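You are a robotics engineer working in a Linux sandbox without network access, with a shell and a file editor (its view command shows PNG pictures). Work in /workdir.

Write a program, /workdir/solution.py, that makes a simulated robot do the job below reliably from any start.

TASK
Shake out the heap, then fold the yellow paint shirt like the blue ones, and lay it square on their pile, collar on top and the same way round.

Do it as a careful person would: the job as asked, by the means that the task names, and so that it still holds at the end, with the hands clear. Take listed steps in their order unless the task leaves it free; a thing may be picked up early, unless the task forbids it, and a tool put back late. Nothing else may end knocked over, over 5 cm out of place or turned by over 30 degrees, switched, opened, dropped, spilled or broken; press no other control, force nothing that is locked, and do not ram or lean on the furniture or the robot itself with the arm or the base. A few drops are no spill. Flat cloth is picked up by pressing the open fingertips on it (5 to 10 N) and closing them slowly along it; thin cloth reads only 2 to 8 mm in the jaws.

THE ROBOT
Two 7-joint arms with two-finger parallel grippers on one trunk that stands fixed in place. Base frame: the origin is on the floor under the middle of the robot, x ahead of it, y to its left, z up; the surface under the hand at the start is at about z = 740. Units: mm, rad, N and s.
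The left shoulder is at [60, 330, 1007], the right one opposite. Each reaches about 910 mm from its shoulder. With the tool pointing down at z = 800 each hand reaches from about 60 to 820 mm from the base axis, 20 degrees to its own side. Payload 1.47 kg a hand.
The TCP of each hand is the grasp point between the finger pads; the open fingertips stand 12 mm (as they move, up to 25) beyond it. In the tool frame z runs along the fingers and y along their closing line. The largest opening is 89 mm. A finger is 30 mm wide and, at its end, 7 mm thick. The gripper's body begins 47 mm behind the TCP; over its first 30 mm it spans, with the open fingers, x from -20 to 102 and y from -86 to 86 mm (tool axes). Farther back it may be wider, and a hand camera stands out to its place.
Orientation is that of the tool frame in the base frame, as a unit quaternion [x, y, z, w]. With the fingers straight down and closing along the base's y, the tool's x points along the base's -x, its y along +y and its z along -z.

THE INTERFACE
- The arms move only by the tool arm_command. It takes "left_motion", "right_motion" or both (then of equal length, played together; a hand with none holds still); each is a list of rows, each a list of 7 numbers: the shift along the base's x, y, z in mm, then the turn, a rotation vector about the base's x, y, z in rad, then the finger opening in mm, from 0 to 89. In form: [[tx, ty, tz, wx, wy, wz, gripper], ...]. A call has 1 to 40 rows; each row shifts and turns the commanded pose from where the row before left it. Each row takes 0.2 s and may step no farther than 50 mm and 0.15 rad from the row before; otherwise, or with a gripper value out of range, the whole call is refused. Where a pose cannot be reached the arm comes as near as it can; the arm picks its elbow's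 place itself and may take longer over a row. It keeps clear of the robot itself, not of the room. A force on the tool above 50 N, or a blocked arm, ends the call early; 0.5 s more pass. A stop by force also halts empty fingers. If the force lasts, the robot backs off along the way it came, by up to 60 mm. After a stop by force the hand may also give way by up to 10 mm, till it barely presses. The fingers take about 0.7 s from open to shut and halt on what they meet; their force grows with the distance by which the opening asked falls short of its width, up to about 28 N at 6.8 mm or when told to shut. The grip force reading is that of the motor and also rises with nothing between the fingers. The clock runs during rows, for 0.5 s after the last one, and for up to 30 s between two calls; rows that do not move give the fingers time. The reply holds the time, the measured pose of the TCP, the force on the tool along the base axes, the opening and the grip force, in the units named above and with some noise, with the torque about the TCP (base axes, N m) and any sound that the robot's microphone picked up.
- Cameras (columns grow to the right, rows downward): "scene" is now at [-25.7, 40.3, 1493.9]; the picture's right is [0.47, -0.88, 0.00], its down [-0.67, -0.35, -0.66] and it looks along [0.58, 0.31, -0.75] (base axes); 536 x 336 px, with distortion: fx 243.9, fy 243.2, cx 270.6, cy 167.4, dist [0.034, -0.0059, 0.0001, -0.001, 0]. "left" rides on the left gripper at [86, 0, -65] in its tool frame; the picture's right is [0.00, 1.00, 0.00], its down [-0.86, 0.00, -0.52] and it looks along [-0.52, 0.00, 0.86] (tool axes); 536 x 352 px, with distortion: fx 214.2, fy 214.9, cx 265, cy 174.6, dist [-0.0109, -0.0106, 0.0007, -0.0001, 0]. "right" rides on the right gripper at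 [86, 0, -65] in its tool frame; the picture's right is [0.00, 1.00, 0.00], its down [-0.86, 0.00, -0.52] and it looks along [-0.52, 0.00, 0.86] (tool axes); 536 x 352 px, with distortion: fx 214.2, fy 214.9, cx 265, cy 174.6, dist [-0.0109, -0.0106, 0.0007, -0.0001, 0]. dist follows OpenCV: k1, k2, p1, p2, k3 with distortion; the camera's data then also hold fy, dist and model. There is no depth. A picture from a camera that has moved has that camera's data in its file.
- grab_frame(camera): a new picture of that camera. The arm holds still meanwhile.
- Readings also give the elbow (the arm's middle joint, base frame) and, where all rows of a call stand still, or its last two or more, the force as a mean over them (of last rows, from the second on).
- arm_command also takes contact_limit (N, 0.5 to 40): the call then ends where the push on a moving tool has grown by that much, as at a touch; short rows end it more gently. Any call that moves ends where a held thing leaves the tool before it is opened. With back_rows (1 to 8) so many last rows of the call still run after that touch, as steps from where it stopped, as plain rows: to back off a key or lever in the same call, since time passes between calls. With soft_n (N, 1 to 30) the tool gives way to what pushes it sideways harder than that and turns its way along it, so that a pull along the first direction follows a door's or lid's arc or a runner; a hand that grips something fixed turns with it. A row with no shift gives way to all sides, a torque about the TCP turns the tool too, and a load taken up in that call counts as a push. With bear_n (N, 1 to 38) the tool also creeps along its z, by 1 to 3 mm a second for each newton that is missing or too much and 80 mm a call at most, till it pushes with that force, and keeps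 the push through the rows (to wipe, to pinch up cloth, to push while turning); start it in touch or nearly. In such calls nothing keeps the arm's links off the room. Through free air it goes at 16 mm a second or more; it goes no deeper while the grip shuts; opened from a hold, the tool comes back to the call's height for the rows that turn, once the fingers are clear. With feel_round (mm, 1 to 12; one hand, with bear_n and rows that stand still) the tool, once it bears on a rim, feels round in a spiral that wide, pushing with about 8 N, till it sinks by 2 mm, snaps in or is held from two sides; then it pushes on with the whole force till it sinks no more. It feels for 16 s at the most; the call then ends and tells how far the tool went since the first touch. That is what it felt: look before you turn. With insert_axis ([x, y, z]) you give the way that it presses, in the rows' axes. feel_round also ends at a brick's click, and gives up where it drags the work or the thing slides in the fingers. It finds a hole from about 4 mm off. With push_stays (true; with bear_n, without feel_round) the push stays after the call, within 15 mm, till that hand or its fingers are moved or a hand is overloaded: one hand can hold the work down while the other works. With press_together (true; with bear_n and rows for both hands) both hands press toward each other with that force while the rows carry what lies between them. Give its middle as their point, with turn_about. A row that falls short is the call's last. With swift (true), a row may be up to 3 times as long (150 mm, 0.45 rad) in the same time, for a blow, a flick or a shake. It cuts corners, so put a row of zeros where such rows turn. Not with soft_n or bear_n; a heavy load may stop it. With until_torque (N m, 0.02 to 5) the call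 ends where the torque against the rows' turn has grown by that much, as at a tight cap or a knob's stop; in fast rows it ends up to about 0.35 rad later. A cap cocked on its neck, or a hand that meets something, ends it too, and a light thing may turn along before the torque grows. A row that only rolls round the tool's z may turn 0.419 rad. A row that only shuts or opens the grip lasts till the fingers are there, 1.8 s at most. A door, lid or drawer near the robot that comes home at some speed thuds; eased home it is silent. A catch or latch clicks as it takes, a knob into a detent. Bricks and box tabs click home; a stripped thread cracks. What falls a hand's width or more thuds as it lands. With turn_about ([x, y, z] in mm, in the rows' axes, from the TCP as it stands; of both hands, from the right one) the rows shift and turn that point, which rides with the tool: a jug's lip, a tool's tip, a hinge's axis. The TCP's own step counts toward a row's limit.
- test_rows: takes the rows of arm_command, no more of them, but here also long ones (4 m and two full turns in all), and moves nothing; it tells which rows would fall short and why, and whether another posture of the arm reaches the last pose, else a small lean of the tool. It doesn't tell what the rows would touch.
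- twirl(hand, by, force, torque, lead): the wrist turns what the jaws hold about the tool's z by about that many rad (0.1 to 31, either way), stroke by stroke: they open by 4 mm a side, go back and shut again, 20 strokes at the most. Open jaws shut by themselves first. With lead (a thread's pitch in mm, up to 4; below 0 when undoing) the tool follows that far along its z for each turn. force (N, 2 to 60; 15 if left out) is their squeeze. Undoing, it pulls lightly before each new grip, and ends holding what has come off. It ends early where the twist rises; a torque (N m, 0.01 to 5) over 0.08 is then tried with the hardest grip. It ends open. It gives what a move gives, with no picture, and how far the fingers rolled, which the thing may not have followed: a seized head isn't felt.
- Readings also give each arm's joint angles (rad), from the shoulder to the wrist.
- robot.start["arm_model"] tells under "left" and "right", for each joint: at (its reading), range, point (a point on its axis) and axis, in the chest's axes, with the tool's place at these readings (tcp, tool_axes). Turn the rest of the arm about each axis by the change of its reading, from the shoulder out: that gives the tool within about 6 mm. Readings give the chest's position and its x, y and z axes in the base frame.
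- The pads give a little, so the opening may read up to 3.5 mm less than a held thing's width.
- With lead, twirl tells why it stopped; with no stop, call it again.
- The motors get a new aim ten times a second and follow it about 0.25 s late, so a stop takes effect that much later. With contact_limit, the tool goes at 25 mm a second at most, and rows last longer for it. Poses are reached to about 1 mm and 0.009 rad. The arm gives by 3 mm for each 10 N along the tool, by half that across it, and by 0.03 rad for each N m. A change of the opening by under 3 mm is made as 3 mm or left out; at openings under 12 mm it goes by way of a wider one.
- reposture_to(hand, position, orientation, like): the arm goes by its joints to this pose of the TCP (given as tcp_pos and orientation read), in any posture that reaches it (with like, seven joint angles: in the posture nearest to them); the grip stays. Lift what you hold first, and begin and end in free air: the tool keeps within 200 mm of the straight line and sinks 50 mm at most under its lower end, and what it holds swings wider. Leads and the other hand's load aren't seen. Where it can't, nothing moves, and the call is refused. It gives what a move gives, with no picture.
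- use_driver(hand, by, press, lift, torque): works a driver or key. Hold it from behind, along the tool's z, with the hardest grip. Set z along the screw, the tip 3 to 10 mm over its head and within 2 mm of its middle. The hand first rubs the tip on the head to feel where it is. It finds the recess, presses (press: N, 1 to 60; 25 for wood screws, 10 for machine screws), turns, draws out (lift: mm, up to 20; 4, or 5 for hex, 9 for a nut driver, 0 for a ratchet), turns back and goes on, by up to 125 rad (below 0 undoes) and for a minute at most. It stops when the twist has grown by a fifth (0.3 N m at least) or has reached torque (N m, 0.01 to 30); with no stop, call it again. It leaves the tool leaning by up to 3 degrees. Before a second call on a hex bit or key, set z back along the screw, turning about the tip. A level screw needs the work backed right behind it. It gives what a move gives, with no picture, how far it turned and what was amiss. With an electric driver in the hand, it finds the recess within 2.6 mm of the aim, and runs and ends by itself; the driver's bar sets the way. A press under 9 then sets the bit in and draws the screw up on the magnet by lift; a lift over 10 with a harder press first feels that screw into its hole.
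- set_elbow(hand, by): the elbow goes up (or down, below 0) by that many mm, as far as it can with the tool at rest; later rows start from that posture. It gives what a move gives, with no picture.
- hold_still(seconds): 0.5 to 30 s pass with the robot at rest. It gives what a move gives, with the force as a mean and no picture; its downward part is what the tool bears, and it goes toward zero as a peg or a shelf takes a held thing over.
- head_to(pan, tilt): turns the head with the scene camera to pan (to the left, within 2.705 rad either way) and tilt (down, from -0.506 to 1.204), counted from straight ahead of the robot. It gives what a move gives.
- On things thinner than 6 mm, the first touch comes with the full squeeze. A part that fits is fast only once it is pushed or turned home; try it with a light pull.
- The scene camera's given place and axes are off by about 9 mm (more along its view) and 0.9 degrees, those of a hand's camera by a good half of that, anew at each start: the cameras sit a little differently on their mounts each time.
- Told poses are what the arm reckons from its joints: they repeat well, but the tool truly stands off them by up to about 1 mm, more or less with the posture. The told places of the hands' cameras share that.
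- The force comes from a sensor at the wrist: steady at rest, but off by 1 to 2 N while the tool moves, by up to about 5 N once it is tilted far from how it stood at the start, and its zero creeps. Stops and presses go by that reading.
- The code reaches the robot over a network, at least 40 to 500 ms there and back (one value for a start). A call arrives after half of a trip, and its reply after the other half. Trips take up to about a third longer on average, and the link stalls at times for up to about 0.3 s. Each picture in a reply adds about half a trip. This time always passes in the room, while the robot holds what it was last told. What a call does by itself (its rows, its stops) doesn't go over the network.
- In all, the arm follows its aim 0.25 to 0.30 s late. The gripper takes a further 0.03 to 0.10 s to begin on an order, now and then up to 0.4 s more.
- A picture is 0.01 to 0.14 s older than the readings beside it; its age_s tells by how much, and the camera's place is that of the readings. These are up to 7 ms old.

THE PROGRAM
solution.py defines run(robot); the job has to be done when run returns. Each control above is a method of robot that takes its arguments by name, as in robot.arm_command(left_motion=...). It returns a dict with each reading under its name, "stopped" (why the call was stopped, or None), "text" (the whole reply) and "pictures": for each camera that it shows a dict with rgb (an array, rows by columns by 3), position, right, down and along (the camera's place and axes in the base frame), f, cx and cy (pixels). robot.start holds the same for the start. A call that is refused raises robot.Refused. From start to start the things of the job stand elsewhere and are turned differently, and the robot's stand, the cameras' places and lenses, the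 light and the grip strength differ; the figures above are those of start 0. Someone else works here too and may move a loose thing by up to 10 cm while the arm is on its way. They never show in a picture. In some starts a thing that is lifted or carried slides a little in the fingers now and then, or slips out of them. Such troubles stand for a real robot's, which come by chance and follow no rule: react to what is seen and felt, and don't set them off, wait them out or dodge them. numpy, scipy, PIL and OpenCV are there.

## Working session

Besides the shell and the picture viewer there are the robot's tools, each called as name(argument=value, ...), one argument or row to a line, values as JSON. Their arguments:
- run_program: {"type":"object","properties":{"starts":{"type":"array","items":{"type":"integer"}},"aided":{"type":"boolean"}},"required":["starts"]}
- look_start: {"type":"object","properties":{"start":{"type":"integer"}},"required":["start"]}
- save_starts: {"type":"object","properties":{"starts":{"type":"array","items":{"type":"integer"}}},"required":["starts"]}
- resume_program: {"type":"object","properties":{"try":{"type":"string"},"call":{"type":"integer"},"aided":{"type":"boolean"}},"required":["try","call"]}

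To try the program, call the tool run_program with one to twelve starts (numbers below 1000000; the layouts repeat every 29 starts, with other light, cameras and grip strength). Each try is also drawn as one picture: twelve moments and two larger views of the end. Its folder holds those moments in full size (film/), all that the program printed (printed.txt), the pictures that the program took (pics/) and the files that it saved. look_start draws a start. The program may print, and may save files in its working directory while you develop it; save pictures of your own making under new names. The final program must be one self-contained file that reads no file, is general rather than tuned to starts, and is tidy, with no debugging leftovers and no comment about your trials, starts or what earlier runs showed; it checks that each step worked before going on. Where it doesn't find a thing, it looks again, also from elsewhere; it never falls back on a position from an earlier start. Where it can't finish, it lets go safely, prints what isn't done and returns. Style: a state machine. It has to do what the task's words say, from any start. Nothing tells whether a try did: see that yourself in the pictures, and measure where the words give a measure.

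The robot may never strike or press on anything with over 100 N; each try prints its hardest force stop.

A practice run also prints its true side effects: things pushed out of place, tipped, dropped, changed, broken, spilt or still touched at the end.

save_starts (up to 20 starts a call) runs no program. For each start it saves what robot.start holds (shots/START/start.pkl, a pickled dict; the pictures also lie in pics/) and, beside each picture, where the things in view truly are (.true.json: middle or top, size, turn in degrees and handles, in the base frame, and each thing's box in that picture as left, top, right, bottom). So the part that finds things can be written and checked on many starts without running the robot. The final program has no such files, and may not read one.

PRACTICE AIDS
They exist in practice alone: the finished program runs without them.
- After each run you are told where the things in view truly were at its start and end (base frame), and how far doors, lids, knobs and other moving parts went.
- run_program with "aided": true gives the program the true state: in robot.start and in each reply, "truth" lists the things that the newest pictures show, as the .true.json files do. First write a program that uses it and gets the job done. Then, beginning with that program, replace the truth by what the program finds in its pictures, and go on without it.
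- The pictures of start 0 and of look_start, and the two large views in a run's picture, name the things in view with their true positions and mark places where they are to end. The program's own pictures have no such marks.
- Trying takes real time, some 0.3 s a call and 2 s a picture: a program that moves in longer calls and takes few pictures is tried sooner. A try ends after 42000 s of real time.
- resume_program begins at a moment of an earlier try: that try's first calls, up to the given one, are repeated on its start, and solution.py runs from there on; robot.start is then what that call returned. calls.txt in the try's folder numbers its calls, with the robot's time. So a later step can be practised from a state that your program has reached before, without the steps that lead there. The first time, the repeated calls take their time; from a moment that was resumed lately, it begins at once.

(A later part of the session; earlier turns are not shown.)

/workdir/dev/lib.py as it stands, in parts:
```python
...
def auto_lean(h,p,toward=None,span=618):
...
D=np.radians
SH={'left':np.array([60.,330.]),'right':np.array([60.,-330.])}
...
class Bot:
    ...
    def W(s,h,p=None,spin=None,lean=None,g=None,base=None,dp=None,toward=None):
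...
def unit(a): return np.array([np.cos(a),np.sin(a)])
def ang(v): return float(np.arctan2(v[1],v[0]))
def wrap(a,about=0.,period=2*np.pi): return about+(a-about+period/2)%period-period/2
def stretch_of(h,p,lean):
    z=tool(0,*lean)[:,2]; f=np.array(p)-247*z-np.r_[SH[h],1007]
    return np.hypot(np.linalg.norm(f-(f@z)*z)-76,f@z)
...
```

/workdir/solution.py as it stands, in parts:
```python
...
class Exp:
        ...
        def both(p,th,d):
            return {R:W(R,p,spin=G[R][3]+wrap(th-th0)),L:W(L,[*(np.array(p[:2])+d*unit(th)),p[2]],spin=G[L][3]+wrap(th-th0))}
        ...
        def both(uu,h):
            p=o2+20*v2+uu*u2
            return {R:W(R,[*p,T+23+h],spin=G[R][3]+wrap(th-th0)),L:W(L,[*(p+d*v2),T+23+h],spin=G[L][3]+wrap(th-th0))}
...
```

```bash
cd /workdir; cat solution.py
```

```text
import sys; sys.path.insert(0,'/workdir/dev')
from lib import *
import vis, cv2
L,R='left','right'
T=740.
def grasp_pose(h,xy,closing,g=45,turn=0.,strict=False):
    """closing: heading of the closing line"""
    hd=heading(h,xy); s0=wrap(closing+np.pi/2,hd-turn/2,np.pi); rad=wrap(hd,s0,np.pi)
    for k in (0,.25,.5,.75,1):
        spin=s0+(rad-s0)*k; toward=wrap(spin,hd,np.pi)
        for t in D(np.arange(0,41,3)):
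            z=T+23*np.cos(t)+15*np.sin(t)
            if stretch_of(h,[*xy,z],t*unit(toward))<=628: return np.r_[xy,z,spin,t*unit(toward),g]
        if strict: break
    return None
class Exp:
    def __init__(s,robot):
        s.b=b=Bot(robot); s.fake=isinstance(robot,Fake); s.id=which_start(robot.start)
        c=np.array(b.shirt()['centre']); s.dx=round((c[0]-525)/50)*50; s.dy=round((c[1]-420)/50)*50
        s.x0=250+s.dx; s.yP=b.pile()['centre'][1]+115; s.yC=810+s.dy; s.ym=(s.yP+s.yC)/2
        s.k=0; s.v=ORDER.index(s.id) if s.id in ORDER else 0
    def look(s,at=None,z=1280,release=False):
        b=s.b; W=b.W; at=(s.x0+225,s.ym-20) if at is None else at
        legs=[]
        if release: legs=[{L:W(L,g=max(b.s[L][6],45)),R:W(R,g=max(b.s[R][6],45)),'n':2},{h:W(h,dp=[0,0,110],g=89) for h in HANDS}]
        b.go('look',*legs,{L:W(L,[*at,z],spin=0,lean=[D(18),0],g=89),R:W(R,[400,20+s.dy,1020],spin=D(60),g=89)},swift=True,step=120,turn=.4)
        p=b.pic(L); s.mask,s.ink,s.rgb=vis.shirt_mask(p); s.cor=vis.corners(s.mask)
        s.k+=1; t=b.shirt(); cv2.imwrite(f'top_{s.k:02d}.png',vis.show(s.rgb,s.mask,t['own_corners']+[t['neck']]))
        print('   look',s.k,'area',s.mask.sum()*4,'ink',s.ink.sum()*4,'open',t['lies_open'])
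    def pinch(s,G,thick=4):
        b=s.b; W=b.W
        G={h:W(h,base=g,dp=[0,0,thick+5]) for h,g in G.items()}
        b.go('above',{h:W(h,base=g,dp=[0,0,90]) for h,g in G.items()},{h:W(h,base=g,dp=[0,0,20]) for h,g in G.items()},{**G,'n':1},swift=True,step=110,turn=.4)
        style=s.v%3
        steps=[[0],[.66,.36,0],[.5,0]][style]
        b.go('pinch',{**{h:W(h) for h in G},'n':3},*[{h:W(h,g=G[h][6]*f) for h in G} for f in steps],{h:W(h,g=0) for h in G},bear_n=7)
        for h in G: b.s[h][3:6]=G[h][3:6]
    def holds(s,h): return s.b.r[h+'_width']>0.8
    def shake(s,up):
        dn={h:s.b.W(h,base=w,dp=[0,0,-100]) for h,w in up.items()}
        return [up,up,dn,dn,up,up,dn,dn,up,up]
    def trail(s,c,tail_to_right=True):
        b=s.b; W=b.W
        s.pinch({L:grasp_pose(L,c[0]+20*c[1],ang(c[1])+np.pi/2)})
        P0=np.array([s.x0+130,s.yP+75]) if tail_to_right else np.array([s.x0+420,s.yC-200])
        up={L:W(L,[*P0+[40,20],1350],spin=D(10),lean=[D(40),0] if tail_to_right else None)}
        b.go('lift shake',{L:W(L,dp=[0,0,120])},*s.shake(up),swift=True,step=120,turn=.3)
        if not s.holds(L): print('   LOST'); return
        b.pic('scene')
        hang=500 if s.fake else 1350-min(p[2] for p in b.shirt()['own_corners'])
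        end=P0+(hang-30)*unit(D(75)) if tail_to_right else np.array([s.x0+70,s.yP+110])
        b.go('lay',{L:W(L,[*P0,T+hang],lean=[D(25),0] if tail_to_right else None)},{L:W(L,[*(P0+end)/2,T+hang/2+15])},{L:W(L,[*end,785])},swift=True,step=65)
    def spread(s,cr,cl,span=None,depth=300):
        b=s.b; W=b.W
        th0=ang(cl[0]-cr[0]); long=span is None or span>400; th=D(72 if long else 85); turn=wrap(th-th0)
        G={h:grasp_pose(h,c[0]+20*c[1],ang(c[1])+np.pi/2,turn=turn) for h,c in((R,cr),(L,cl))}
        s.pinch(G)
        if not(s.holds(L) and s.holds(R)): print('   MISSED'); return
        d=np.linalg.norm(G[L][:2]-G[R][:2]); d=d if span is None else max(d-10,span-55)
        zt=T+depth+70; yr=s.yP+30; xr=60+np.sqrt(790**2-(yr+330)**2); xr=min(xr,s.x0+depth+30)
        def both(p,th,d):
            return {R:W(R,p,spin=G[R][3]+wrap(th-th0)),L:W(L,[*(np.array(p[:2])+d*unit(th)),p[2]],spin=G[L][3]+wrap(th-th0))}
        sw=[180,120,220,0][s.v%4]
        b.go('raise',{h:W(h,dp=[0,0,120]) for h in HANDS},both([xr-sw,yr,zt],D(75),d),swift=True,step=110,turn=.3)
        if not(s.holds(L) and s.holds(R)): print('   LOST'); return
        e=np.r_[unit(D(75)),0]; m=max(30,(560-d)/2) if span is None else 35
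        b.go('stretch',{L:W(L,dp=m*e),R:W(R,dp=-m*e),'step':6},contact_limit=2)
        d=np.linalg.norm(b.s[L][:2]-b.s[R][:2])-8; print('   span',d)
        up=both([xr-sw,yr,zt],D(75),d)
        b.go('shake',*s.shake(up),up,swift=True,step=120)
        b.pic('scene')
        af=np.array([s.x0+45,min(s.yP+(45 if d>400 else 125),s.yC-60-d*np.sin(th))]); th=D(72 if d>400 else 85)
        b.go('lay',{**both([xr,yr,zt],D(68),d),'n':2},{**both([xr,yr,zt-130],D(68),d),'n':2},{**both([*(af*.6+.4*np.array([xr,yr])),T+35+(depth-95)*.4],th*.6+D(68)*.4,d),'step':55},{**both([*af,T+40],th,d),'step':50},swift=True,step=140)
    def unfold(s):
        b=s.b; first=True
        while b.r['clock']<135:
            t=b.shirt(); own=np.array(t['own_corners'])[:,:2]; lab={}
            for i in range(4):
                c=min(s.cor,key=lambda c:np.linalg.norm(c[0]-own[i]))
                if np.linalg.norm(c[0]-own[i])<28: lab[i]=c
            ok=lambda h,c: grasp_pose(h,c[0]+20*c[1],ang(c[1])+np.pi/2) is not None and c[0][0]>s.x0-5
            print('   exposed',{i:(c[0].round().tolist(),ok(R,c)) for i,c in lab.items()})
            hemR=[i for i in(0,1) if i in lab and ok(R,lab[i])]
            if t['lies_open']>=.9 and len(hemR)==2: return True
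            if first: s.trail(s.cor[0])
            elif any(3-i in lab for i in hemR):
                i=min([i for i in hemR if 3-i in lab],key=lambda i:own[i,0]); s.spread(lab[i],lab[3-i],340,470)
            elif hemR:
                c=lab[hemR[0]]; s.spread(c,max([k for k in s.cor if ok(L,k)],key=lambda k:np.linalg.norm(k[0]-c[0])))
            elif 0 in lab or 1 in lab: s.trail(lab.get(0) or lab.get(1),False)
            else: s.trail(min([c for c in s.cor if ok(L,c)],key=lambda c:c[2]))
            first=False
            s.look(release=True)
        return False
    def frame(s):
        t=s.b.shirt(); own=np.array(t['own_corners'])[:,:2]; o=(own[0]+own[1])/2; v=np.array(t['neck'][:2])-o; n=np.linalg.norm(v); v/=n
        return o,np.array([v[1],-v[0]]),v,n,own
    def fold_down(s):
        b=s.b; W=b.W; o,u,v,n,own=s.frame(); inset=[10,25][s.v%2]
        for side in(1,-1):
            own=np.array(b.shirt()['own_corners'])[:,:2]
            H=max(own[:2],key=lambda p:side*(p-o)@u); S=max(own[2:],key=lambda p:side*(p-o)@u)
            P={R:H+22*v-side*inset*u,L:S-30*v-side*(15+inset)*u}
            G={h:grasp_pose(h,P[h],ang(u)) for h in P}; G={h:g for h,g in G.items() if g is not None}
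            s.pinch(G); legs=[]
            for a in D(np.arange(22.5,181,22.5)):
                leg={}
                for h in G:
                    r=side*(P[h]-o)@u-84
                    leg[h]=W(h,[*(P[h]-side*u*r*(1-np.cos(a))),T+36+.85*r*np.sin(a)+a*3],lean=G[h][4:6])
                legs.append(leg)
            b.go('flap',*legs)
            s.look(release=True,at=o+v*210-[62,0],z=1200)
        a,c=(o+v*(n-12),o+v*15) if s.v%4<2 else (o+v*12,o+v*(n-15))
        G=grasp_pose(L,a,ang(v))
        s.pinch({L:G},8)
        b.go('half',*[{L:W(L,[*(a+(c-a)*(1-np.cos(t))/2),T+40+150*np.sin(t)+t*5])} for t in D(np.arange(15,181,15))])
        s.look(release=True,at=o+v*210-[62,0],z=1100)
    def fold_up(s):
        b=s.b; W=b.W; o,u,v,n,own=s.frame(); side=-1; g=[45,60][s.v%2]
        P={R:o+side*90*u+20*v,L:o+side*90*u+(n-32)*v}
        G={h:grasp_pose(h,P[h],ang(u),g=g,turn=-.6) for h in P}
        s.pinch(G); d=n-52; th0=ang(v); th=D(20)
        v2=unit(th); u2=np.array([v2[1],-v2[0]]); o2=np.array([s.x0+45,s.yP+100])
        def both(uu,h):
            p=o2+20*v2+uu*u2
            return {R:W(R,[*p,T+23+h],spin=G[R][3]+wrap(th-th0)),L:W(L,[*(p+d*v2),T+23+h],spin=G[L][3]+wrap(th-th0))}
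        b.go('raise',{h:W(h,dp=[0,0,150]) for h in HANDS},both(side*70,370),{**both(side*70,370),'n':3},swift=True,step=70,turn=.25)
        b.pic('scene')
        k=-side
        b.go('zlay',both(-k*70,310),both(k*85,175),both(k*85,175),both(k*20,150),both(-k*50,95),both(-k*88,15),step=35)
        s.look(release=True,at=o2+v2*210-[62,0],z=1200)
        (cc,(w,l),a)=cv2.minAreaRect(vis.outline(s.mask).astype(np.float32)); print('   strip',cc,w,l,a)
        o,u,v,n,own=s.frame()
        c=vis.outline(s.mask); mid=c[np.abs((c-o)@v-n/2)<15]; lo,hi=((mid-o)@u).min(),((mid-o)@u).max()
        inset=[20,8][s.v%4//2]
        P={R:o+v*(n/2+5)+u*(hi-inset),L:o+v*(n/2+5)+u*(lo+inset)}
        G={h:grasp_pose(h,P[h],ang(v if inset==20 else u),turn=-1.2 if h==L else 0) for h in P}
        if any(x is None for x in G.values()): print('out of reach'); return
        s.pinch(G,10); d=np.linalg.norm(P[R]-P[L]); th0=ang(v)
        pile=b.pile(); th=D(pile['yaw']+90); v2=unit(th); u2=np.array([v2[1],-v2[0]]); pc=np.array(pile['centre'][:2])
        def both(vv,h):
            p=pc+vv*v2
            return {R:W(R,[*(p+u2*d/2),782+23+h],spin=G[R][3]+wrap(th-th0)),L:W(L,[*(p-u2*d/2),782+23+h],spin=G[L][3]+wrap(th-th0))}
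        b.go('raise',{h:W(h,dp=[0,0,270]) for h in HANDS},both(112,240),{**both(112,240),'n':3},step=48)
        b.pic('scene')
        b.go('pile',both(108,200),both(20,150),both(-60,90),both(-100,20),step=35)
        b.go('let go',{**{h:W(h,g=40) for h in HANDS},'n':2},{h:W(h,dp=[0,0,100],g=40) for h in HANDS},{L:W(L,[pc[0]-62,pc[1],1120],spin=0,lean=[D(18),0],g=89),R:W(R,[350,-330,1050],spin=0,g=89)},swift=True,step=100,turn=.3)
        p=b.pic(L); cv2.imwrite('top_end.png',vis.show(vis.top_view(p,800)[0]))
ORDER=[0,1,2,3,4,6,7,9,11,13,17,24]
def run(robot):
    e=Exp(robot); print('start',e.id,'variant',e.v)
    e.look(z=1180)
    if not e.unfold(): print('NOT FLAT'); return
    if e.ink.sum()*4>2000: print('FACE UP'); e.fold_up()
    else: print('FACE DOWN'); e.fold_down()
if __name__=='__main__':
    import os; os.chdir('/tmp'); e=Exp(Fake(int(sys.argv[1]))); b=e.b; e.look(z=1180)
    off=np.array([e.dx,e.dy]); e.trail(e.cor[0]); e.look(release=True)
    C=lambda x,y,a:(np.array([x,y])+off,unit(D(a)),.2)
    e.spread(C(380,290,70),C(500,740,250)); e.look(release=True)
    e.trail(C(500,740,250),False); e.look(release=True)
    e.spread(C(300,270,30),C(620,330,180),340,470); e.look(release=True)
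    o=np.array([e.x0+182,e.yP+70]); v=unit(D(68)); u=np.array([v[1],-v[0]])
    def setup(o,u,v):
        t=b.shirt(); t['own_corners']=[[*(o+u*a+v*c),742] for a,c in((-148,0),(148,0),(246,325),(-246,325))]; t['neck']=[*(o+v*418),742]
    setup(o,u,v); e.fold_down()
    ol=e.look
    def look2(**k):
        ol(**k); v=unit(D(20)); u=np.array([v[1],-v[0]]); o=np.array([e.x0+45,e.yP+100]); setup(o,u,v)
        m=np.zeros(vis.GX.shape,np.uint8); cv2.fillPoly(m,[vis.to_px([o+u*a+v*c for a,c in((-95,0),(95,0),(95,420),(-95,420))]).astype(np.int32)],1); e.mask=m>0
    e.look=look2; e.fold_up()
```

```bash
cd /workdir; cat dev/lib.py dev/vis.py dev/geo.py dev/kin.py
```

```text
import time, json, os, pickle
import numpy as np
from scipy.spatial.transform import Rotation as Rot
from kin import Arm
def tool(spin,lx=0,ly=0):
    return (Rot.from_rotvec([ly,-lx,0])*Rot.from_euler('z',spin)*Rot.from_euler('x',np.pi)).as_matrix()
def auto_lean(h,p,toward=None,span=618):
    d=np.array(p[:2])-SH[h]; e=d/np.linalg.norm(d) if toward is None else np.array([np.cos(toward),np.sin(toward)])
    best=None
    for t in np.radians(np.arange(0,90,2)):
        z=np.r_[np.sin(t)*e,-np.cos(t)]; f=np.array(p)-247*z-np.r_[SH[h],1007]
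        perp=np.linalg.norm(f-(f@z)*z); dist=np.hypot(perp-76,f@z)
        if dist<=span: return t*e
        if best is None or dist<best[0]: best=(dist,t)
    return best[1]*e
D=np.radians
SH={'left':np.array([60.,330.]),'right':np.array([60.,-330.])}
HANDS=('left','right')
def heading(h,p):
    d=np.array(p[:2])-SH[h]; return np.arctan2(d[1],d[0])
class Bot:
    """state of a hand: [x,y,z,spin,leanx,leany,grip]"""
    def __init__(s,robot,state=None):
        s.robot=robot; s.r=robot.start; s.truth=s.r.get('truth'); s.n=0; s.t0=time.time(); s.log=[]; s.npic=0
        s.s={}
        for h in HANDS:
            p=s.r[h+'_tcp_pos']; j7=s.r[h+'_joint angles'][6]*(1 if h=='left' else -1)
            R=Rot.from_quat(s.r[h+'_orientation']).as_matrix()
            a=np.arctan2(R[1,0],R[0,0]); want=heading(h,p)+j7
            a+=2*np.pi*np.round((want-a)/2/np.pi)
            s.s[h]=np.array([*p,a,0,0,89.])
        if state: s.s={h:np.array(state[h],float) for h in HANDS}
    def shirt(s):
        return [t for t in s.truth if 'yellow' in t['name']][0]
    def pile(s):
        return max([t for t in s.robot.start['truth'] if 'folded' in t['name']],key=lambda t:t['centre'][2])
    def note(s,tag,r):
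        s.n+=1
        if r.get('truth') and any('yellow' in t['name'] for t in r['truth']): s.truth=r['truth']
        if 'clock' in r:
            s.r=r
            print(f"[{s.n}] {tag} real {time.time()-s.t0:.0f} clock {r['clock']} stop {(r['stopped'] or '')[:70]}")
            for h in HANDS:
                print('     ',h[0],r[h+'_tcp_pos'],'err %.1f'%np.linalg.norm(r[h+'_tcp_pos']-s.s[h][:3]),'F',r[h+'_wrist_force'],'w',r[h+'_width'],r[h+'_grip_force'],'q',np.round(r[h+'_joint angles'],2).tolist())
        else: print(f"[{s.n}] {tag} real {time.time()-s.t0:.0f}")
        if s.truth and 'clock' in r:
            try:
                t=s.shirt(); print('      own',np.array(t['own_corners']).astype(int).tolist(),'neck',t['neck'],'open',t['lies_open'],'top',t['top_z'],flush=True)
            except IndexError: pass
        s.log.append({'n':s.n,'tag':tag,'text':r.get('text'),'state':{h:s.s[h].tolist() for h in HANDS},'truth':s.truth,'clock':s.r['clock']})
        json.dump(s.log,open('log.json','w'))
    def W(s,h,p=None,spin=None,lean=None,g=None,base=None,dp=None,toward=None):
        w=(s.s[h] if base is None else base).copy()
        if p is not None: w[:3]=p
        if dp is not None: w[:3]+=dp
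        if spin is not None: w[3]=spin
        if g is not None: w[6]=g
        if lean is not None: w[4:6]=lean
        elif p is not None: w[4:6]=auto_lean(h,w[:3],toward)
        return w
    def go(s,tag,*legs,step=48,turn=0.145,**kw):
        """legs: dicts with left / right waypoints and optionally n (rows at least), step"""
        used=[h for h in HANDS if any(h in l for l in legs)]
        if kw.get('swift'): turn=0.43 if turn==0.145 else turn
        cur={h:s.s[h].copy() for h in used}; path={h:[] for h in used}
        for l in legs:
            n=l.get('n',1); st=l.get('step',step)
            while True:
                seg={h:[cur[h]+(l.get(h,cur[h])-cur[h])*k/n for k in range(n+1)] for h in used}
                if all(np.linalg.norm(b[:3]-a[:3])<=st and Rot.from_matrix(tool(*b[3:6])@tool(*a[3:6]).T).magnitude()<=turn for h in used for a,b in zip(seg[h],seg[h][1:])): break
                n+=1
            for h in used:
                for w in seg[h][1:]:
                    if not l.get('slow_grip'): w[6]=l.get(h,cur[h])[6]
                    path[h].append(w)
                cur[h]=path[h][-1].copy()
        N=len(path[used[0]])
        for i in range(0,N,40):
            args={}
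            for h in used:
                rows=[]; a=s.s[h]
                for b in path[h][i:i+40]:
                    rows.append([*map(float,b[:3]-a[:3]),*map(float,Rot.from_matrix(tool(*b[3:6])@tool(*a[3:6]).T).as_rotvec()),float(np.clip(b[6],0,89))]); a=b
                # take up the drift between the reckoned and the measured pose
                dp=s.s[h][:3]-s.r[h+'_tcp_pos']; dw=Rot.from_matrix(tool(*s.s[h][3:6])@Rot.from_quat(s.r[h+'_orientation']).as_matrix().T).as_rotvec()
                if not kw.get('bear_n') and np.abs(np.array(rows)[:,:6]).max()>0:
                    lim=3 if kw.get('swift') else 1
                    for row in rows:
                        k=len(rows)
                        t=np.array(row[:3])+dp/k; w=np.array(row[3:6])+dw/k
                        t*=min(1,49.9*lim/max(np.linalg.norm(t),1e-9)); w*=min(1,0.1499*lim/max(np.linalg.norm(w),1e-9))
                        row[:6]=[*map(float,t),*map(float,w)]
                args[h+'_motion']=rows; s.s[h]=a.copy()
            r=s.robot.arm_command(**args,**kw)
            s.note(tag,r)
            if r['stopped'] or kw.get('bear_n'):
                for h in used: s.s[h][:3]=r[h+'_tcp_pos']
            if r['stopped']: break
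        return r
    def pic(s,cam):
        r=s.robot.grab_frame(camera=cam); s.note('pic '+cam,r); return r['pictures'][cam]
    def head(s,pan,tilt):
        r=s.robot.head_to(pan=pan,tilt=tilt); s.note('head',r)
class Fake:
    """kinematic stand-in for checking reach"""
    class Refused(Exception): pass
    def __init__(s,start,truths=None):
        s.start=pickle.load(open(f'/workdir/shots/{start}/start.pkl','rb'))
        th={}
        for c in('scene','left','right'):
            for t in json.load(open(f'/workdir/shots/{start}/pics/000_{c}.true.json'))['things']: th[(t['name'],tuple(t['centre']))]=t
        s.start['truth']=list(th.values())
        s.a={h:Arm(s.start['arm_model'][h]) for h in HANDS}; s.q={h:s.a[h].at.copy() for h in HANDS}; s.clock=0; s.g={h:89 for h in HANDS}
    def reply(s):
        r={'clock':round(s.clock,1),'stopped':None,'text':'','pictures':{}}
        for h in HANDS:
            p,R,_,_=s.a[h].fk(s.q[h]); r[h+'_tcp_pos']=p.round(1).tolist(); r[h+'_orientation']=Rot.from_matrix(R).as_quat().tolist()
            r[h+'_wrist_force']=[0,0,0]; r[h+'_width']=max(4,s.g[h]); r[h+'_grip_force']=0; r[h+'_joint angles']=s.q[h].tolist()
        return r
    def arm_command(s,left_motion=None,right_motion=None,**kw):
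        for h,rows in(('left',left_motion),('right',right_motion)):
            if rows is None: continue
            assert len(rows)<=40; n=len(rows)
            p,R,_,_=s.a[h].fk(s.q[h])
            for i,row in enumerate(rows):
                k=3 if kw.get('swift') else 1
                assert np.linalg.norm(row[:3])<=50*k and np.linalg.norm(row[3:6])<=.15*k
                p=p+row[:3]; R=Rot.from_rotvec(row[3:6]).as_matrix()@R; q0=s.q[h]
                s.q[h],e,w=s.a[h].ik(s.q[h],p,R); s.g[h]=row[6]
                P=s.a[h].fk(s.q[h])[2]
                if e>2 or w>.02 or np.abs(s.q[h]-q0).max()>.4*k or P[3:,2].min()<810: print('   !!!',h,i,p.round(),round(e),round(w,2),s.q[h].round(2),'jump %.2f'%np.abs(s.q[h]-q0).max(),'low',P[3:,2].min().round())
        s.clock+=n*.2+.8
        return s.reply()
    def grab_frame(s,camera):
        s.clock+=.35; return {'pictures':{camera:s.start['pictures'][camera]}}
    def head_to(s,**k): s.clock+=1; return s.reply()
    def hold_still(s,seconds): s.clock+=seconds+.3; return s.reply()

def unit(a): return np.array([np.cos(a),np.sin(a)])
def ang(v): return float(np.arctan2(v[1],v[0]))
def wrap(a,about=0.,period=2*np.pi): return about+(a-about+period/2)%period-period/2
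def stretch_of(h,p,lean):
    z=tool(0,*lean)[:,2]; f=np.array(p)-247*z-np.r_[SH[h],1007]
    return np.hypot(np.linalg.norm(f-(f@z)*z)-76,f@z)
def which_start(st):
    for s in range(29):
        d=pickle.load(open(f'/workdir/shots/{s}/start.pkl','rb'))
        if np.linalg.norm(np.subtract(d['left_tcp_pos'],st['left_tcp_pos']))+np.linalg.norm(np.subtract(d['right_tcp_pos'],st['right_tcp_pos']))<4: return s
    return -1
import numpy as np, cv2
from geo import project
TABLE=740.
X0,X1,Y0,Y1,CELL=100.,1000.,-350.,950.,2.
GX,GY=np.meshgrid(np.arange(X0,X1,CELL),np.arange(Y0,Y1,CELL),indexing='ij')
def to_xy(colrow):
    c=np.asarray(colrow,float); return np.stack([X0+c[...,1]*CELL,Y0+c[...,0]*CELL],-1)
def to_px(xy):
    p=np.asarray(xy,float); return np.stack([(p[...,1]-Y0)/CELL,(p[...,0]-X0)/CELL],-1)
def disc(mm):
    n=2*int(round(mm/CELL))+1; return cv2.getStructuringElement(cv2.MORPH_ELLIPSE,(n,n))
def top_view(pic,z):
    uv=project(pic,np.stack([GX,GY,np.full_like(GX,z)],-1)).astype(np.float32)
    h,w=pic['rgb'].shape[:2]
    seen=(uv[...,0]>0)&(uv[...,0]<w-1)&(uv[...,1]>0)&(uv[...,1]<h-1)
    return cv2.remap(np.ascontiguousarray(pic['rgb']),uv[...,0],uv[...,1],cv2.INTER_LINEAR),seen
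def balance(rgb,seen):
    f=rgb.astype(np.float32)+1
    hi,lo=f.max(-1),f.min(-1)
    grey=seen&(hi>90)&(hi<250)&(lo>0.72*hi)
    ref=np.median(f[grey],axis=0) if grey.sum()>500 else np.full(3,170.,np.float32)
    return f/ref
def colours(rgb,seen):
    f=balance(rgb,seen); r,g,b=f[...,0],f[...,1],f[...,2]
    yellow=seen&(b<0.66*g)&(g>0.76*r)&(g<1.08*r)&(g>0.13)
    purple=seen&(b>1.12*g)&(r>0.95*g)&(b>0.2)
    blue=seen&(b>1.45*r)&(g>1.2*r)&(b>0.15)
    return f,yellow,purple,blue
def biggest(mask):
    n,lab,st,_=cv2.connectedComponentsWithStats(mask.astype(np.uint8),connectivity=4)
    return lab==1+np.argmax(st[1:,4]) if n>1 else np.zeros(mask.shape,bool)
def filled(mask):
    out=np.zeros(mask.shape,np.uint8)
    cv2.drawContours(out,cv2.findContours(mask.astype(np.uint8),cv2.RETR_EXTERNAL,cv2.CHAIN_APPROX_SIMPLE)[0],-1,1,-1)
    return out>0
def morph(mask,op,mm): return cv2.morphologyEx(mask.astype(np.uint8),op,disc(mm))>0
def shirt_mask(pic,z=744):
    rgb,seen=top_view(pic,z); f,yellow,purple,blue=colours(rgb,seen)
    y=morph(morph(yellow,cv2.MORPH_CLOSE,3),cv2.MORPH_OPEN,5)
    y&=biggest(morph(y,cv2.MORPH_DILATE,10))
    if not y.any(): return y,y,rgb
    hull=np.zeros(y.shape,np.uint8); cv2.fillConvexPoly(hull,cv2.convexHull(cv2.findNonZero(y.astype(np.uint8))),1)
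    ink=morph(morph((purple|blue)&(hull>0)&~y,cv2.MORPH_CLOSE,8),cv2.MORPH_OPEN,10)
    m=filled(biggest(morph(y|ink,cv2.MORPH_CLOSE,5)))
    return m,purple&m,rgb
def outline(mask,step=2.):
    c=to_xy(max(cv2.findContours(mask.astype(np.uint8),cv2.RETR_EXTERNAL,cv2.CHAIN_APPROX_NONE)[0],key=len)[:,0])
    s=np.r_[0,np.cumsum(np.linalg.norm(np.diff(np.vstack([c,c[:1]]),axis=0),axis=1))]
    t=np.arange(0,s[-1],step); c=np.vstack([c,c[:1]])
    return np.stack([np.interp(t,s,c[:,0]),np.interp(t,s,c[:,1])],1)
def corners(mask,radius=45):
    """convex corners: (place, inward direction, share of a disc round it that is cloth)"""
    c=outline(mask); k=disc(radius).astype(np.float32); k/=k.sum(); m=mask.astype(np.float32)
    ij=np.round(to_px(c)).astype(int)
    at=lambda im: cv2.filter2D(im,-1,k)[ij[:,1],ij[:,0]]
    share=at(m); centre=np.stack([at(m*GX.astype(np.float32)),at(m*GY.astype(np.float32))],1)/share[:,None]
    out=[]
    for i in np.argsort(share):
        if share[i]>0.42: break
        if all(np.linalg.norm(c[i]-o[0])>radius for o in out) and share[i]<=share[np.arange(i-8,i+9)%len(c)].min():
            d=centre[i]-c[i]; out.append((c[i],d/np.linalg.norm(d),float(share[i])))
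    return out
def show(rgb,mask=None,pts=(),polys=(),crop=(150,950,-200,850),scale=1):
    im=rgb[:,:,::-1].copy()
    if mask is not None: cv2.drawContours(im,cv2.findContours(mask.astype(np.uint8),cv2.RETR_EXTERNAL,cv2.CHAIN_APPROX_NONE)[0],-1,(0,0,255),1)
    for p in polys: cv2.polylines(im,[np.round(to_px(p)*8).astype(np.int32)],True,(255,0,0),1,cv2.LINE_AA,3)
    for p in pts: cv2.circle(im,tuple(np.round(to_px(p[:2])).astype(int).tolist()),3,(255,0,255),-1)
    a,b,c,d=crop; im=im[int((a-X0)/CELL):int((b-X0)/CELL),int((c-Y0)/CELL):int((d-Y0)/CELL)][::-1,::-1]
    return cv2.resize(im,None,fx=scale,fy=scale,interpolation=cv2.INTER_CUBIC)
import numpy as np, cv2, json, pickle
def load_pic(path):
    d=json.load(open(path[:-4]+'.json')); d={k:(np.array(v) if isinstance(v,list) else v) for k,v in d.items()}
    d['rgb']=cv2.imread(path)[:,:,::-1].copy(); return d
def project(p,P):
    P=np.asarray(P,float)-p['position']
    z=P@p['along']; x=P@p['right']/z; y=P@p['down']/z
    k1,k2,p1,p2,k3=p['dist']; r2=x*x+y*y; g=1+r2*(k1+r2*(k2+r2*k3))
    u=p['f']*(x*g+2*p1*x*y+p2*(r2+2*x*x))+p['cx']; v=p['fy']*(y*g+p1*(r2+2*y*y)+2*p2*x*y)+p['cy']
    bad=(z<=1)|(r2>3.2)
    return np.stack([np.where(bad,-1e4,u),np.where(bad,-1e4,v)],-1)
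def ortho(p,z=741,x0=100,x1=1000,y0=-250,y1=1000,s=1.0,grid=True):
    xs=np.arange(x1,x0,-s); ys=np.arange(y1,y0,-s)
    X,Y=np.meshgrid(xs,ys,indexing='ij')
    uv=project(p,np.stack([X,Y,np.full_like(X,z)],-1)).astype(np.float32)
    im=cv2.remap(p['rgb'],uv[...,0],uv[...,1],cv2.INTER_CUBIC)[:,:,::-1].copy()
    if grid:
        for x in range(int(np.ceil(x0/100))*100,int(x1),100):
            for y in range(int(np.ceil(y0/100))*100,int(y1),100):
                cv2.drawMarker(im,(int((y1-y)/s),int((x1-x)/s)),(0,0,255),cv2.MARKER_CROSS,6)
            cv2.putText(im,str(x),(2,int((x1-x)/s)+4),0,0.4,(0,0,255))
        for y in range(int(np.ceil(y0/100))*100,int(y1),100): cv2.putText(im,str(y),(int((y1-y)/s)-12,12),0,0.4,(0,0,255))
    return im
import numpy as np, pickle
from scipy.spatial.transform import Rotation as Rot
def rodr(a,t):
    K=np.array([[0,-a[2],a[1]],[a[2],0,-a[0]],[-a[1],a[0],0]]); return np.eye(3)+np.sin(t)*K+(1-np.cos(t))*K@K
class Arm:
    def __init__(s,m,chest=(0,0,1007.)):
        s.at=np.array(m['at']); s.rng=np.array(m['range']); s.pt=np.array(m['point'])+chest
        s.ax=np.array(m['axis']); s.ax/=np.linalg.norm(s.ax,axis=1)[:,None]
        s.tcp=np.array(m['tcp'])+chest; s.R0=Rot.from_matrix(np.array(m['tool_axes']).T).as_matrix()
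    def fk(s,q):
        R=np.eye(3); t=np.zeros(3); P=[];A=[]
        for i in range(7):
            P.append(R@s.pt[i]+t); A.append(R@s.ax[i])
            Q=rodr(s.ax[i],q[i]-s.at[i]); t=R@(s.pt[i]-Q@s.pt[i])+t; R=R@Q
        return R@s.tcp+t,R@s.R0,np.array(P),np.array(A)
    def ik(s,q,p,R,n=30):
        q=np.array(q,float)
        for _ in range(n):
            t,Q,P,A=s.fk(q)
            e=np.r_[(p-t)/300,Rot.from_matrix(R@Q.T).as_rotvec()]
            if np.abs(e).max()<1e-3: break
            J=np.vstack([np.cross(A,t-P).T/300,A.T])
            for _ in range(3):
                d=J.T@np.linalg.solve(J@J.T+2e-3*np.eye(6),e)
                hit=((q+d<s.rng[:,0])&(q<=s.rng[:,0]+1e-6))|((q+d>s.rng[:,1])&(q>=s.rng[:,1]-1e-6))
                if not hit.any(): break
                J[:,hit]=0
            d*=min(1,0.3/max(np.abs(d).max(),1e-9))
            q=np.clip(q+d,s.rng[:,0],s.rng[:,1])
        t,Q,P,A=s.fk(q)
        return q,np.linalg.norm(p-t),np.linalg.norm(Rot.from_matrix(R@Q.T).as_rotvec())
def tool(yaw,tilt=0,roll=0):
    """fingers down, leaned by tilt toward heading yaw; camera on the heading side; then roll about z"""
    return (Rot.from_euler('z',yaw)*Rot.from_euler('y',-tilt)*Rot.from_euler('x',np.pi)*Rot.from_euler('z',roll)).as_matrix()
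def arms(s=0):
    d=pickle.load(open(f'/workdir/shots/{s}/start.pkl','rb'))
    return {h:Arm(d['arm_model'][h]) for h in('left','right')},d
if __name__=='__main__':
    A,d=arms()
    print(tool(0,0.3).round(2))
    for h,sg in(('right',-1),('left',1)):
        a=A[h]
        for z in (755,850,1000,1200,1400):
            out=[]
            for tilt in (0,20,35,50,70,90,110):
                ok=[]
                q=np.array([0,0,0,1.5,0,1.3,0.])
                for r in list(range(500,1050,10)):
                    q,e,w=a.ik(q,np.array([60+r,330*sg,z]),tool(0,np.radians(tilt)),60)
                    if e<1 and w<.01: ok.append(r)
                q=np.array([0,0,0,1.5,0,1.3,0.])
                for r in list(range(500,100,-10)):
                    q,e,w=a.ik(q,np.array([60+r,330*sg,z]),tool(0,np.radians(tilt)),60)
                    if e<1 and w<.01: ok.append(r)
                out.append((tilt,min(ok),max(ok)) if ok else (tilt,))
            print(h,z,out)
```

View /workdir/runs/005_start0/film.png

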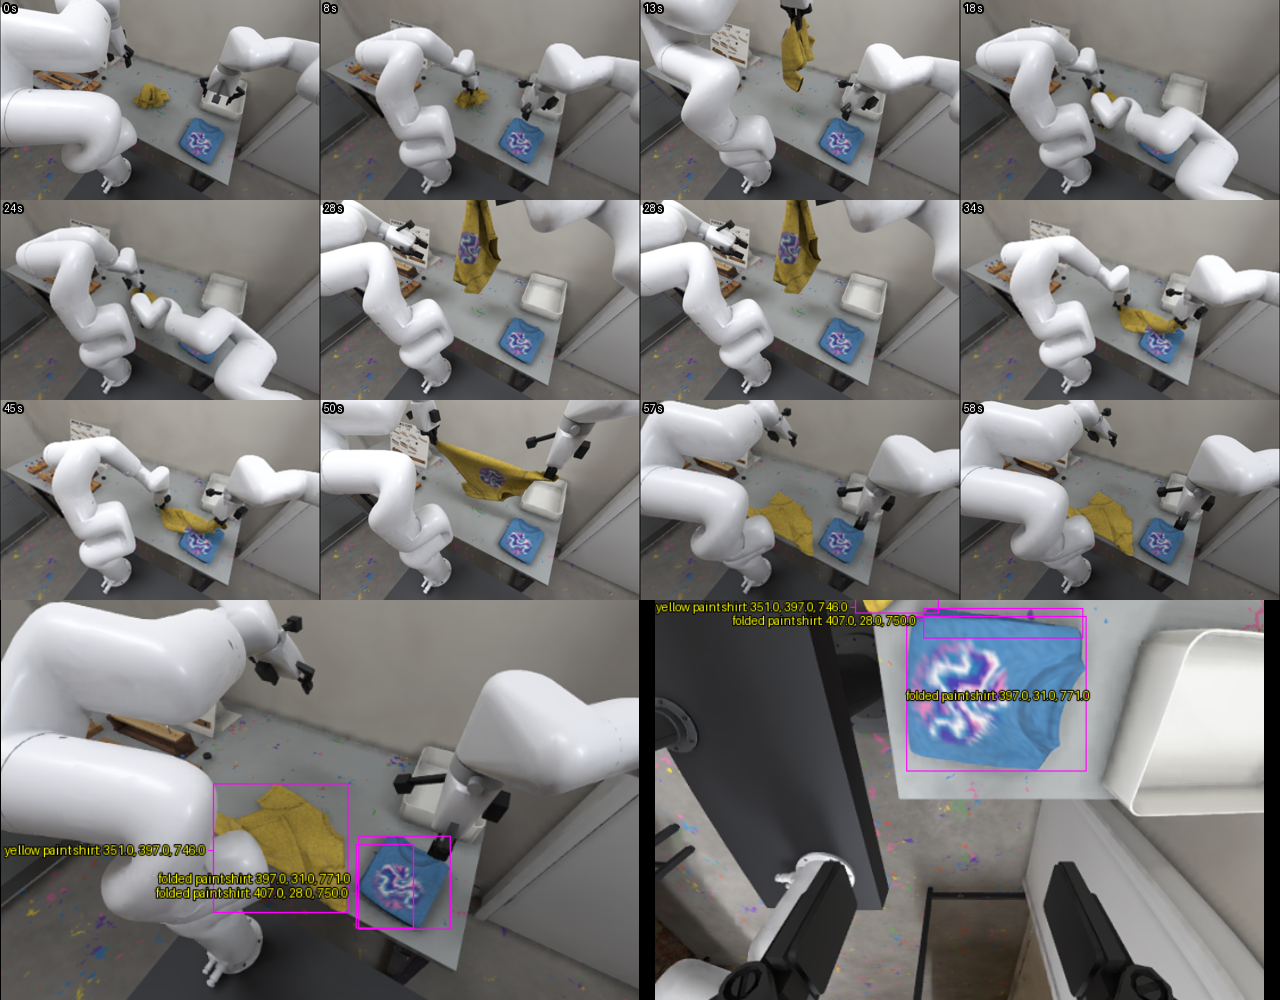

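```bash
cd /workdir; cat runs/005_start0/printed.txt | cut -c1-220 | head -90; pgrep -af load.txt | head
```

```text
[1] over real 8 clock 3.3 stop None
      l [527.6, 428.6, 899.5] err 0.8 F [-0.2, 0.0, -0.2] w 60.2 0.1 q [-0.64, 0.11, 0.44, 2.12, -0.07, 0.91, -0.15]
      r [399.9, 29.7, 1000.5] err 0.6 F [0.0, -0.1, -0.1] w 89.0 0.0 q [0.76, 0.06, 0.06, 1.87, -0.01, 1.21, -0.23]
      own [[449, 425, 741], [521, 433, 741], [577, 331, 741], [473, 506, 741]] neck [612.0, 407.0, 745.0] open 0.2 top 851.0
[2] grab real 174 clock 8.2 stop None
      l [528.2, 428.4, 812.4] err 0.7 F [0.0, -0.2, 0.3] w 8.3 18.7 q [-0.68, 0.3, 0.48, 2.2, -0.21, 0.69, -0.06]
      r [399.9, 29.7, 1000.5] err 0.6 F [0.0, 0.0, -0.2] w 89.0 0.1 q [0.76, 0.06, 0.06, 1.87, -0.01, 1.21, -0.23]
      own [[447, 427, 741], [521, 433, 741], [573, 333, 741], [473, 506, 741]] neck [612.0, 407.0, 745.0] open 0.2 top 827.0
[3] lift shake real 326 clock 12.2 stop None
      l [449.8, 319.6, 1280.5] err 0.7 F [0.0, -0.1, -0.6] w 8.3 18.5 q [-0.59, -0.03, 0.59, 1.12, 0.02, 2.05, 0.01]
      r [399.8, 30.2, 1000.3] err 0.4 F [0.1, 0.0, -0.1] w 89.0 0.0 q [0.76, 0.06, 0.06, 1.87, -0.01, 1.21, -0.23]
      own [[404, 298, 1112], [432, 340, 1169], [502, 283, 1107], [376, 299, 1018]] neck [534.0, 340.0, 1118.0] open 0.12 top 1295.0
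[4] pic scene real 334
[5] lay real 422 clock 15.7 stop None
      l [490.5, 518.0, 800.9] err 1.0 F [0.2, -0.6, 0.7] w 8.3 18.1 q [-0.85, 0.3, 0.44, 2.23, -0.2, 0.66, -0.27]
      r [370.5, 149.2, 959.9] err 0.9 F [0.6, -0.5, -0.7] w 89.0 0.1 q [0.83, 0.09, 0.16, 2.12, 0.03, 0.5, -0.26]
      own [[447, 379, 756], [451, 460, 746], [532, 382, 749], [314, 336, 756]] neck [549.0, 406.0, 742.0] open 0.27 top 815.0
[6] pic right real 430
[7] above real 472 clock 18.2 stop None
      l [490.0, 518.2, 818.9] err 1.1 F [0.0, 0.0, -0.1] w 89.0 0.1 q [-0.85, 0.24, 0.44, 2.23, -0.16, 0.69, -0.29]
      r [330.0, 351.8, 772.2] err 1.8 F [0.4, -0.2, -0.3] w 49.9 0.1 q [1.22, 1.04, -0.0, 1.07, -0.14, 0.85, 0.6]
      own [[447, 378, 755], [450, 460, 746], [532, 381, 747], [314, 337, 757]] neck [549.0, 406.0, 742.0] open 0.29 top 819.0
[8] press real 495 clock 19.7 stop stopped in row 4 (right hand): the force on the tool changed by as much as was asked; the commanded pose now lies on the row's line, as far along as the tool got
      l [489.9, 518.3, 818.9] err 1.2 F [-0.1, 0.1, -0.1] w 89.0 0.0 q [-0.85, 0.24, 0.44, 2.23, -0.16, 0.69, -0.29]
      r [330.9, 351.7, 767.7] err 21.8 F [0.6, -0.3, 0.5] w 49.9 0.3 q [1.22, 1.05, 0.0, 1.07, -0.14, 0.84, 0.6]
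      own [[447, 378, 755], [450, 460, 746], [532, 381, 747], [314, 338, 756]] neck [549.0, 406.0, 742.0] open 0.29 top 819.0
clock: 19.7
left_tcp_pos: [489.9, 518.3, 818.9]
left_orientation: [1.0, 0.003, 0.003, -0.001]
left_wrist_force: [-0.1, 0.1, -0.1]
left_wrist_torque: [-0.02, -0.01, 0.0]
left_width: 89.0
left_grip_force: 0.0
left_joint angles: [-0.853, 0.244, 0.445, 2.232, -0.164, 0.689, -0.288]
left_elbow: [154.0, 4
[9] pinch real 564 clock 23.6 stop None
      l [489.9, 518.2, 819.0] err 1.0 F [0.1, 0.0, -0.1] w 89.0 0.1 q [-0.85, 0.24, 0.44, 2.23, -0.16, 0.69, -0.29]
      r [330.1, 353.5, 769.0] err 2.4 F [-0.3, 0.1, 6.1] w 3.2 28.2 q [1.22, 1.05, 0.0, 1.06, -0.14, 0.85, 0.6]
      own [[446, 378, 755], [450, 459, 746], [531, 380, 746], [317, 342, 761]] neck [549.0, 406.0, 742.0] open 0.27 top 819.0
[10] lift shake real 628 clock 27.4 stop None
      l [430.3, 620.0, 1100.7] err 0.8 F [1.7, 0.6, 1.3] w 89.0 0.0 q [-1.19, 0.24, 0.14, 1.58, 0.79, 1.84, -2.09]
      r [431.2, 287.6, 1384.5] err 6.1 F [1.3, -1.3, -1.4] w 2.9 28.1 q [0.93, 0.31, 0.14, 1.08, -0.09, 0.56, 0.04]
      own [[420, 328, 1104], [511, 350, 941], [455, 307, 953], [430, 285, 1366]] neck [464.0, 240.0, 1198.0] open 0.12 top 1403.0
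[11] pic scene real 633
[12] pic left real 640
[13] touch real 723 clock 32.0 stop None
      l [469.5, 389.4, 959.4] err 1.0 F [0.0, -0.4, -0.3] w 89.0 0.0 q [-1.09, -0.28, 0.88, 2.24, 0.24, 1.09, 0.88]
      r [389.7, -9.2, 979.9] err 0.9 F [0.6, -0.1, -0.4] w 2.9 27.8 q [0.76, -0.04, 0.01, 2.04, -0.0, 1.14, -0.27]
      own [[400, 150, 753], [498, 344, 742], [460, 227, 741], [381, -25, 975]] neck [450.0, 18.0, 783.0] open 0.27 top 975.0
[14] pic left real 730
[15] above real 764 clock 34.2 stop None
      l [491.0, 323.3, 772.9] err 1.1 F [-0.1, -0.2, 0.0] w 49.6 0.1 q [-0.87, 0.37, 0.85, 2.37, -0.51, 0.58, 1.66]
      r [389.8, -9.5, 979.8] err 0.6 F [-0.3, -0.3, -0.3] w 2.9 27.7 q [0.76, -0.04, 0.01, 2.04, -0.0, 1.14, -0.27]
      own [[400, 150, 753], [498, 344, 742], [460, 227, 741], [381, -25, 975]] neck [450.0, 18.0, 783.0] open 0.27 top 975.0
[16] press real 792 clock 35.8 stop stopped in row 3 (left hand): the force on the tool changed by as much as was asked; the commanded pose now lies on the row's line, as far along as the tool got
      l [492.1, 322.5, 764.8] err 18.8 F [-0.1, -0.2, 1.3] w 49.9 0.2 q [-0.83, 0.39, 0.82, 2.36, -0.54, 0.57, 1.68]
      r [389.7, -9.4, 979.9] err 0.7 F [-0.1, -0.3, 0.2] w 2.9 28.2 q [0.76, -0.04, 0.01, 2.04, -0.0, 1.14, -0.27]
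      own [[400, 150, 753], [497, 344, 742], [460, 227, 741], [381, -25, 975]] neck [450.0, 18.0, 783.0] open 0.27 top 975.0
clock: 35.8
left_tcp_pos: [492.1, 322.5, 764.8]
left_orientation: [0.804, 0.594, 0.0, -0.001]
left_wrist_force: [-0.1, -0.2, 1.3]
left_wrist_torque: [0.04, 0.06, 0.0]
left_width: 49.9
left_grip_force: 0.2
left_joint angles: [-0.834, 0.393, 0.815, 2.361, -0.543, 0.572, 1.684]
left_elbow: [186.0, 411.
[17] pinch real 1077 clock 44.7 stop None
      l [492.4, 323.1, 766.4] err 1.7 F [-0.8, 0.5, 7.3] w 6.7 4.4 q [-0.83, 0.39, 0.81, 2.36, -0.53, 0.57, 1.68]
      r [389.7, -9.4, 979.9] err 0.7 F [0.1, -0.2, 0.1] w 2.9 27.6 q [0.76, -0.04, 0.01, 2.04, -0.0, 1.14, -0.27]
      own [[400, 151, 754], [500, 337, 749], [462, 227, 741], [381, -25, 975]] neck [450.0, 18.0, 783.0] open 0.26 top 975.0
[18] raise real 1146 clock 47.2 stop None
      l [448.4, 519.7, 1167.1] err 3.3 F [0.3, -0.8, 0.1] w 3.2 27.6 q [-1.24, -0.13, 0.71, 1.57, 0.09, 1.68, 1.03]
      r [449.8, 60.4, 1170.3] err 0.5 F [0.1, 0.6, -0.4] w 2.9 28.0 q [0.74, 0.3, 0.05, 1.08, -0.01, 1.69, -0.77]
      own [[484, 315, 961], [450, 532, 1150], [452, 389, 839], [450, 43, 1165]] neck [466.0, 156.0, 955.0] open 0.18 top 1166.0
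[19] stretch real 1207 clock 49.6 stop stopped in row 6 (left hand): the force on the tool changed by as much as was asked; the commanded pose now lies on the row's line, as far along as the tool got
      l [450.3, 548.4, 1169.1] err 41.6 F [0.2, -3.1, -0.4] w 3.2 28.0 q [-1.24, -0.06, 0.69, 1.51, 0.05, 1.68, 1.02]
      r [448.8, 31.2, 1169.9] err 41.2 F [0.1, 2.7, -0.1] w 2.9 28.0 q [0.71, 0.2, 0.04, 1.23, -0.01, 1.64, -0.82]
      own [[480, 316, 1002], [452, 561, 1152], [457, 389, 866], [449, 14, 1164]] neck [463.0, 150.0, 968.0] open 0.16 top 1166.0
clock: 49.6
left_tcp_pos: [450.3, 548.4, 1169.1]
left_orientation: [0.707, 0.707, 0.001, 0.005]
left_wrist_force: [0.2, -3.1, -0.4]
left_wrist_torque: [-0.03, 0.03, -0.04]
left_width: 3.2
left_grip_force: 28.0
left_joint angles: [-1.244, -0.065, 0.691, 1.513, 0.049, 1.676, 1.023]
left_elbow: [98.9, 
[20] pic scene real 1214
[21] lay real 1297 clock 53.8 stop None
```

```bash
cd /workdir; python3 - <<'E'
s=open('dev/lib.py').read()
s=s.replace("""        elif p is not None: w[4:6]=auto_lean(h,w[:3],toward)
""","""        elif p is not None or stretch_of(h,w[:3],w[4:6])>634: w[4:6]=auto_lean(h,w[:3],toward)
""")
open('dev/lib.py','w').write(s)
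s=open('solution.py').read()
s=s.replace("else np.array([s.x0+420,s.yC-200])","else np.array([min(s.x0+420,640),s.yC-200])")
s=s.replace("""        def both(p,th,d):
            return {R:W(R,p,spin=G[R][3]+wrap(th-th0)),L""","""        def both(p,th,d):
            while np.linalg.norm(np.array(p[:2])+(d+20)*unit(th)-SH[L])>770: th+=.02
            return {R:W(R,p,spin=G[R][3]+wrap(th-th0)),L""")
s=s.replace("both([xr-sw,yr,zt],D(75),d),swift=True,step=110","both([xr-max(sw,80),yr,zt],D(75),d),swift=True,step=110")
s=s.replace("e=np.r_[unit(D(75)),0]; m=","e=np.r_[unit(ang(b.s[L]-b.s[R])),0]; m=")
open('solution.py','w').write(s)
E
for s in 0 1 2 3 4 6 7 9 11 13 17 24; do echo == $s; python3 solution.py $s 2>&1 | grep -E '!!!|Error|Trace|out of' | head -4 | cut -c1-150; done
```

```text
== 0
   !!! left 15 [438. 230. 796.] 0 0.0 [-0.91  0.17  1.14  2.53 -0.29  0.56  0.09] jump 0.47 low 946.0
== 1
   !!! left 0 [310. 598. 817.] 0 0.0 [ 0.52 -0.28 -1.38  2.59 -0.46  0.66  0.71] jump 0.47 low 967.0
   !!! left 4 [458. 538. 878.] 0 0.0 [ 0.81  0.2  -1.32  2.25  0.25  0.86  0.52] jump 0.46 low 1027.0
== 2
   !!! left 1 [446. 218. 858.] 0 0.0 [ 1.57 -0.19 -1.28  2.44 -0.27  0.77  0.1 ] jump 0.43 low 1007.0
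   !!! left 1 [466. 368. 868.] 0 0.0 [ 1.79  0.18 -1.89  2.41  0.24  0.8   0.07] jump 0.48 low 1018.0
== 3
== 4
== 6
   !!! left 5 [495. 381. 856.] 0 0.0 [ 1.12  0.17 -1.25  2.32  0.23  0.78  0.9 ] jump 0.63 low 1006.0
== 7
   !!! left 0 [416. 458. 823.] 0 0.0 [-2.19  0.17  1.82  2.55 -0.27  0.65  0.2 ] jump 0.66 low 973.0
== 9
== 11
== 13
   !!! left 0 [360. 563. 817.] 0 0.0 [ 1.11  0.12 -1.75  2.56  0.21  0.62  0.37] jump 0.64 low 967.0
   !!! left 15 [438. 230. 796.] 0 0.0 [ 2.11 -0.23 -1.89  2.52 -0.41  0.59  0.18] jump 0.42 low 946.0
== 17
== 24
   !!! left 5 [495. 346. 856.] 0 0.0 [ 1.25  0.17 -1.3   2.33  0.24  0.78  0.97] jump 0.54 low 1006.0
   !!! left 1 [396. 108. 858.] 0 0.0 [ 1.89 -0.2  -1.3   2.44 -0.27  0.77  0.41] jump 0.48 low 1008.0
```

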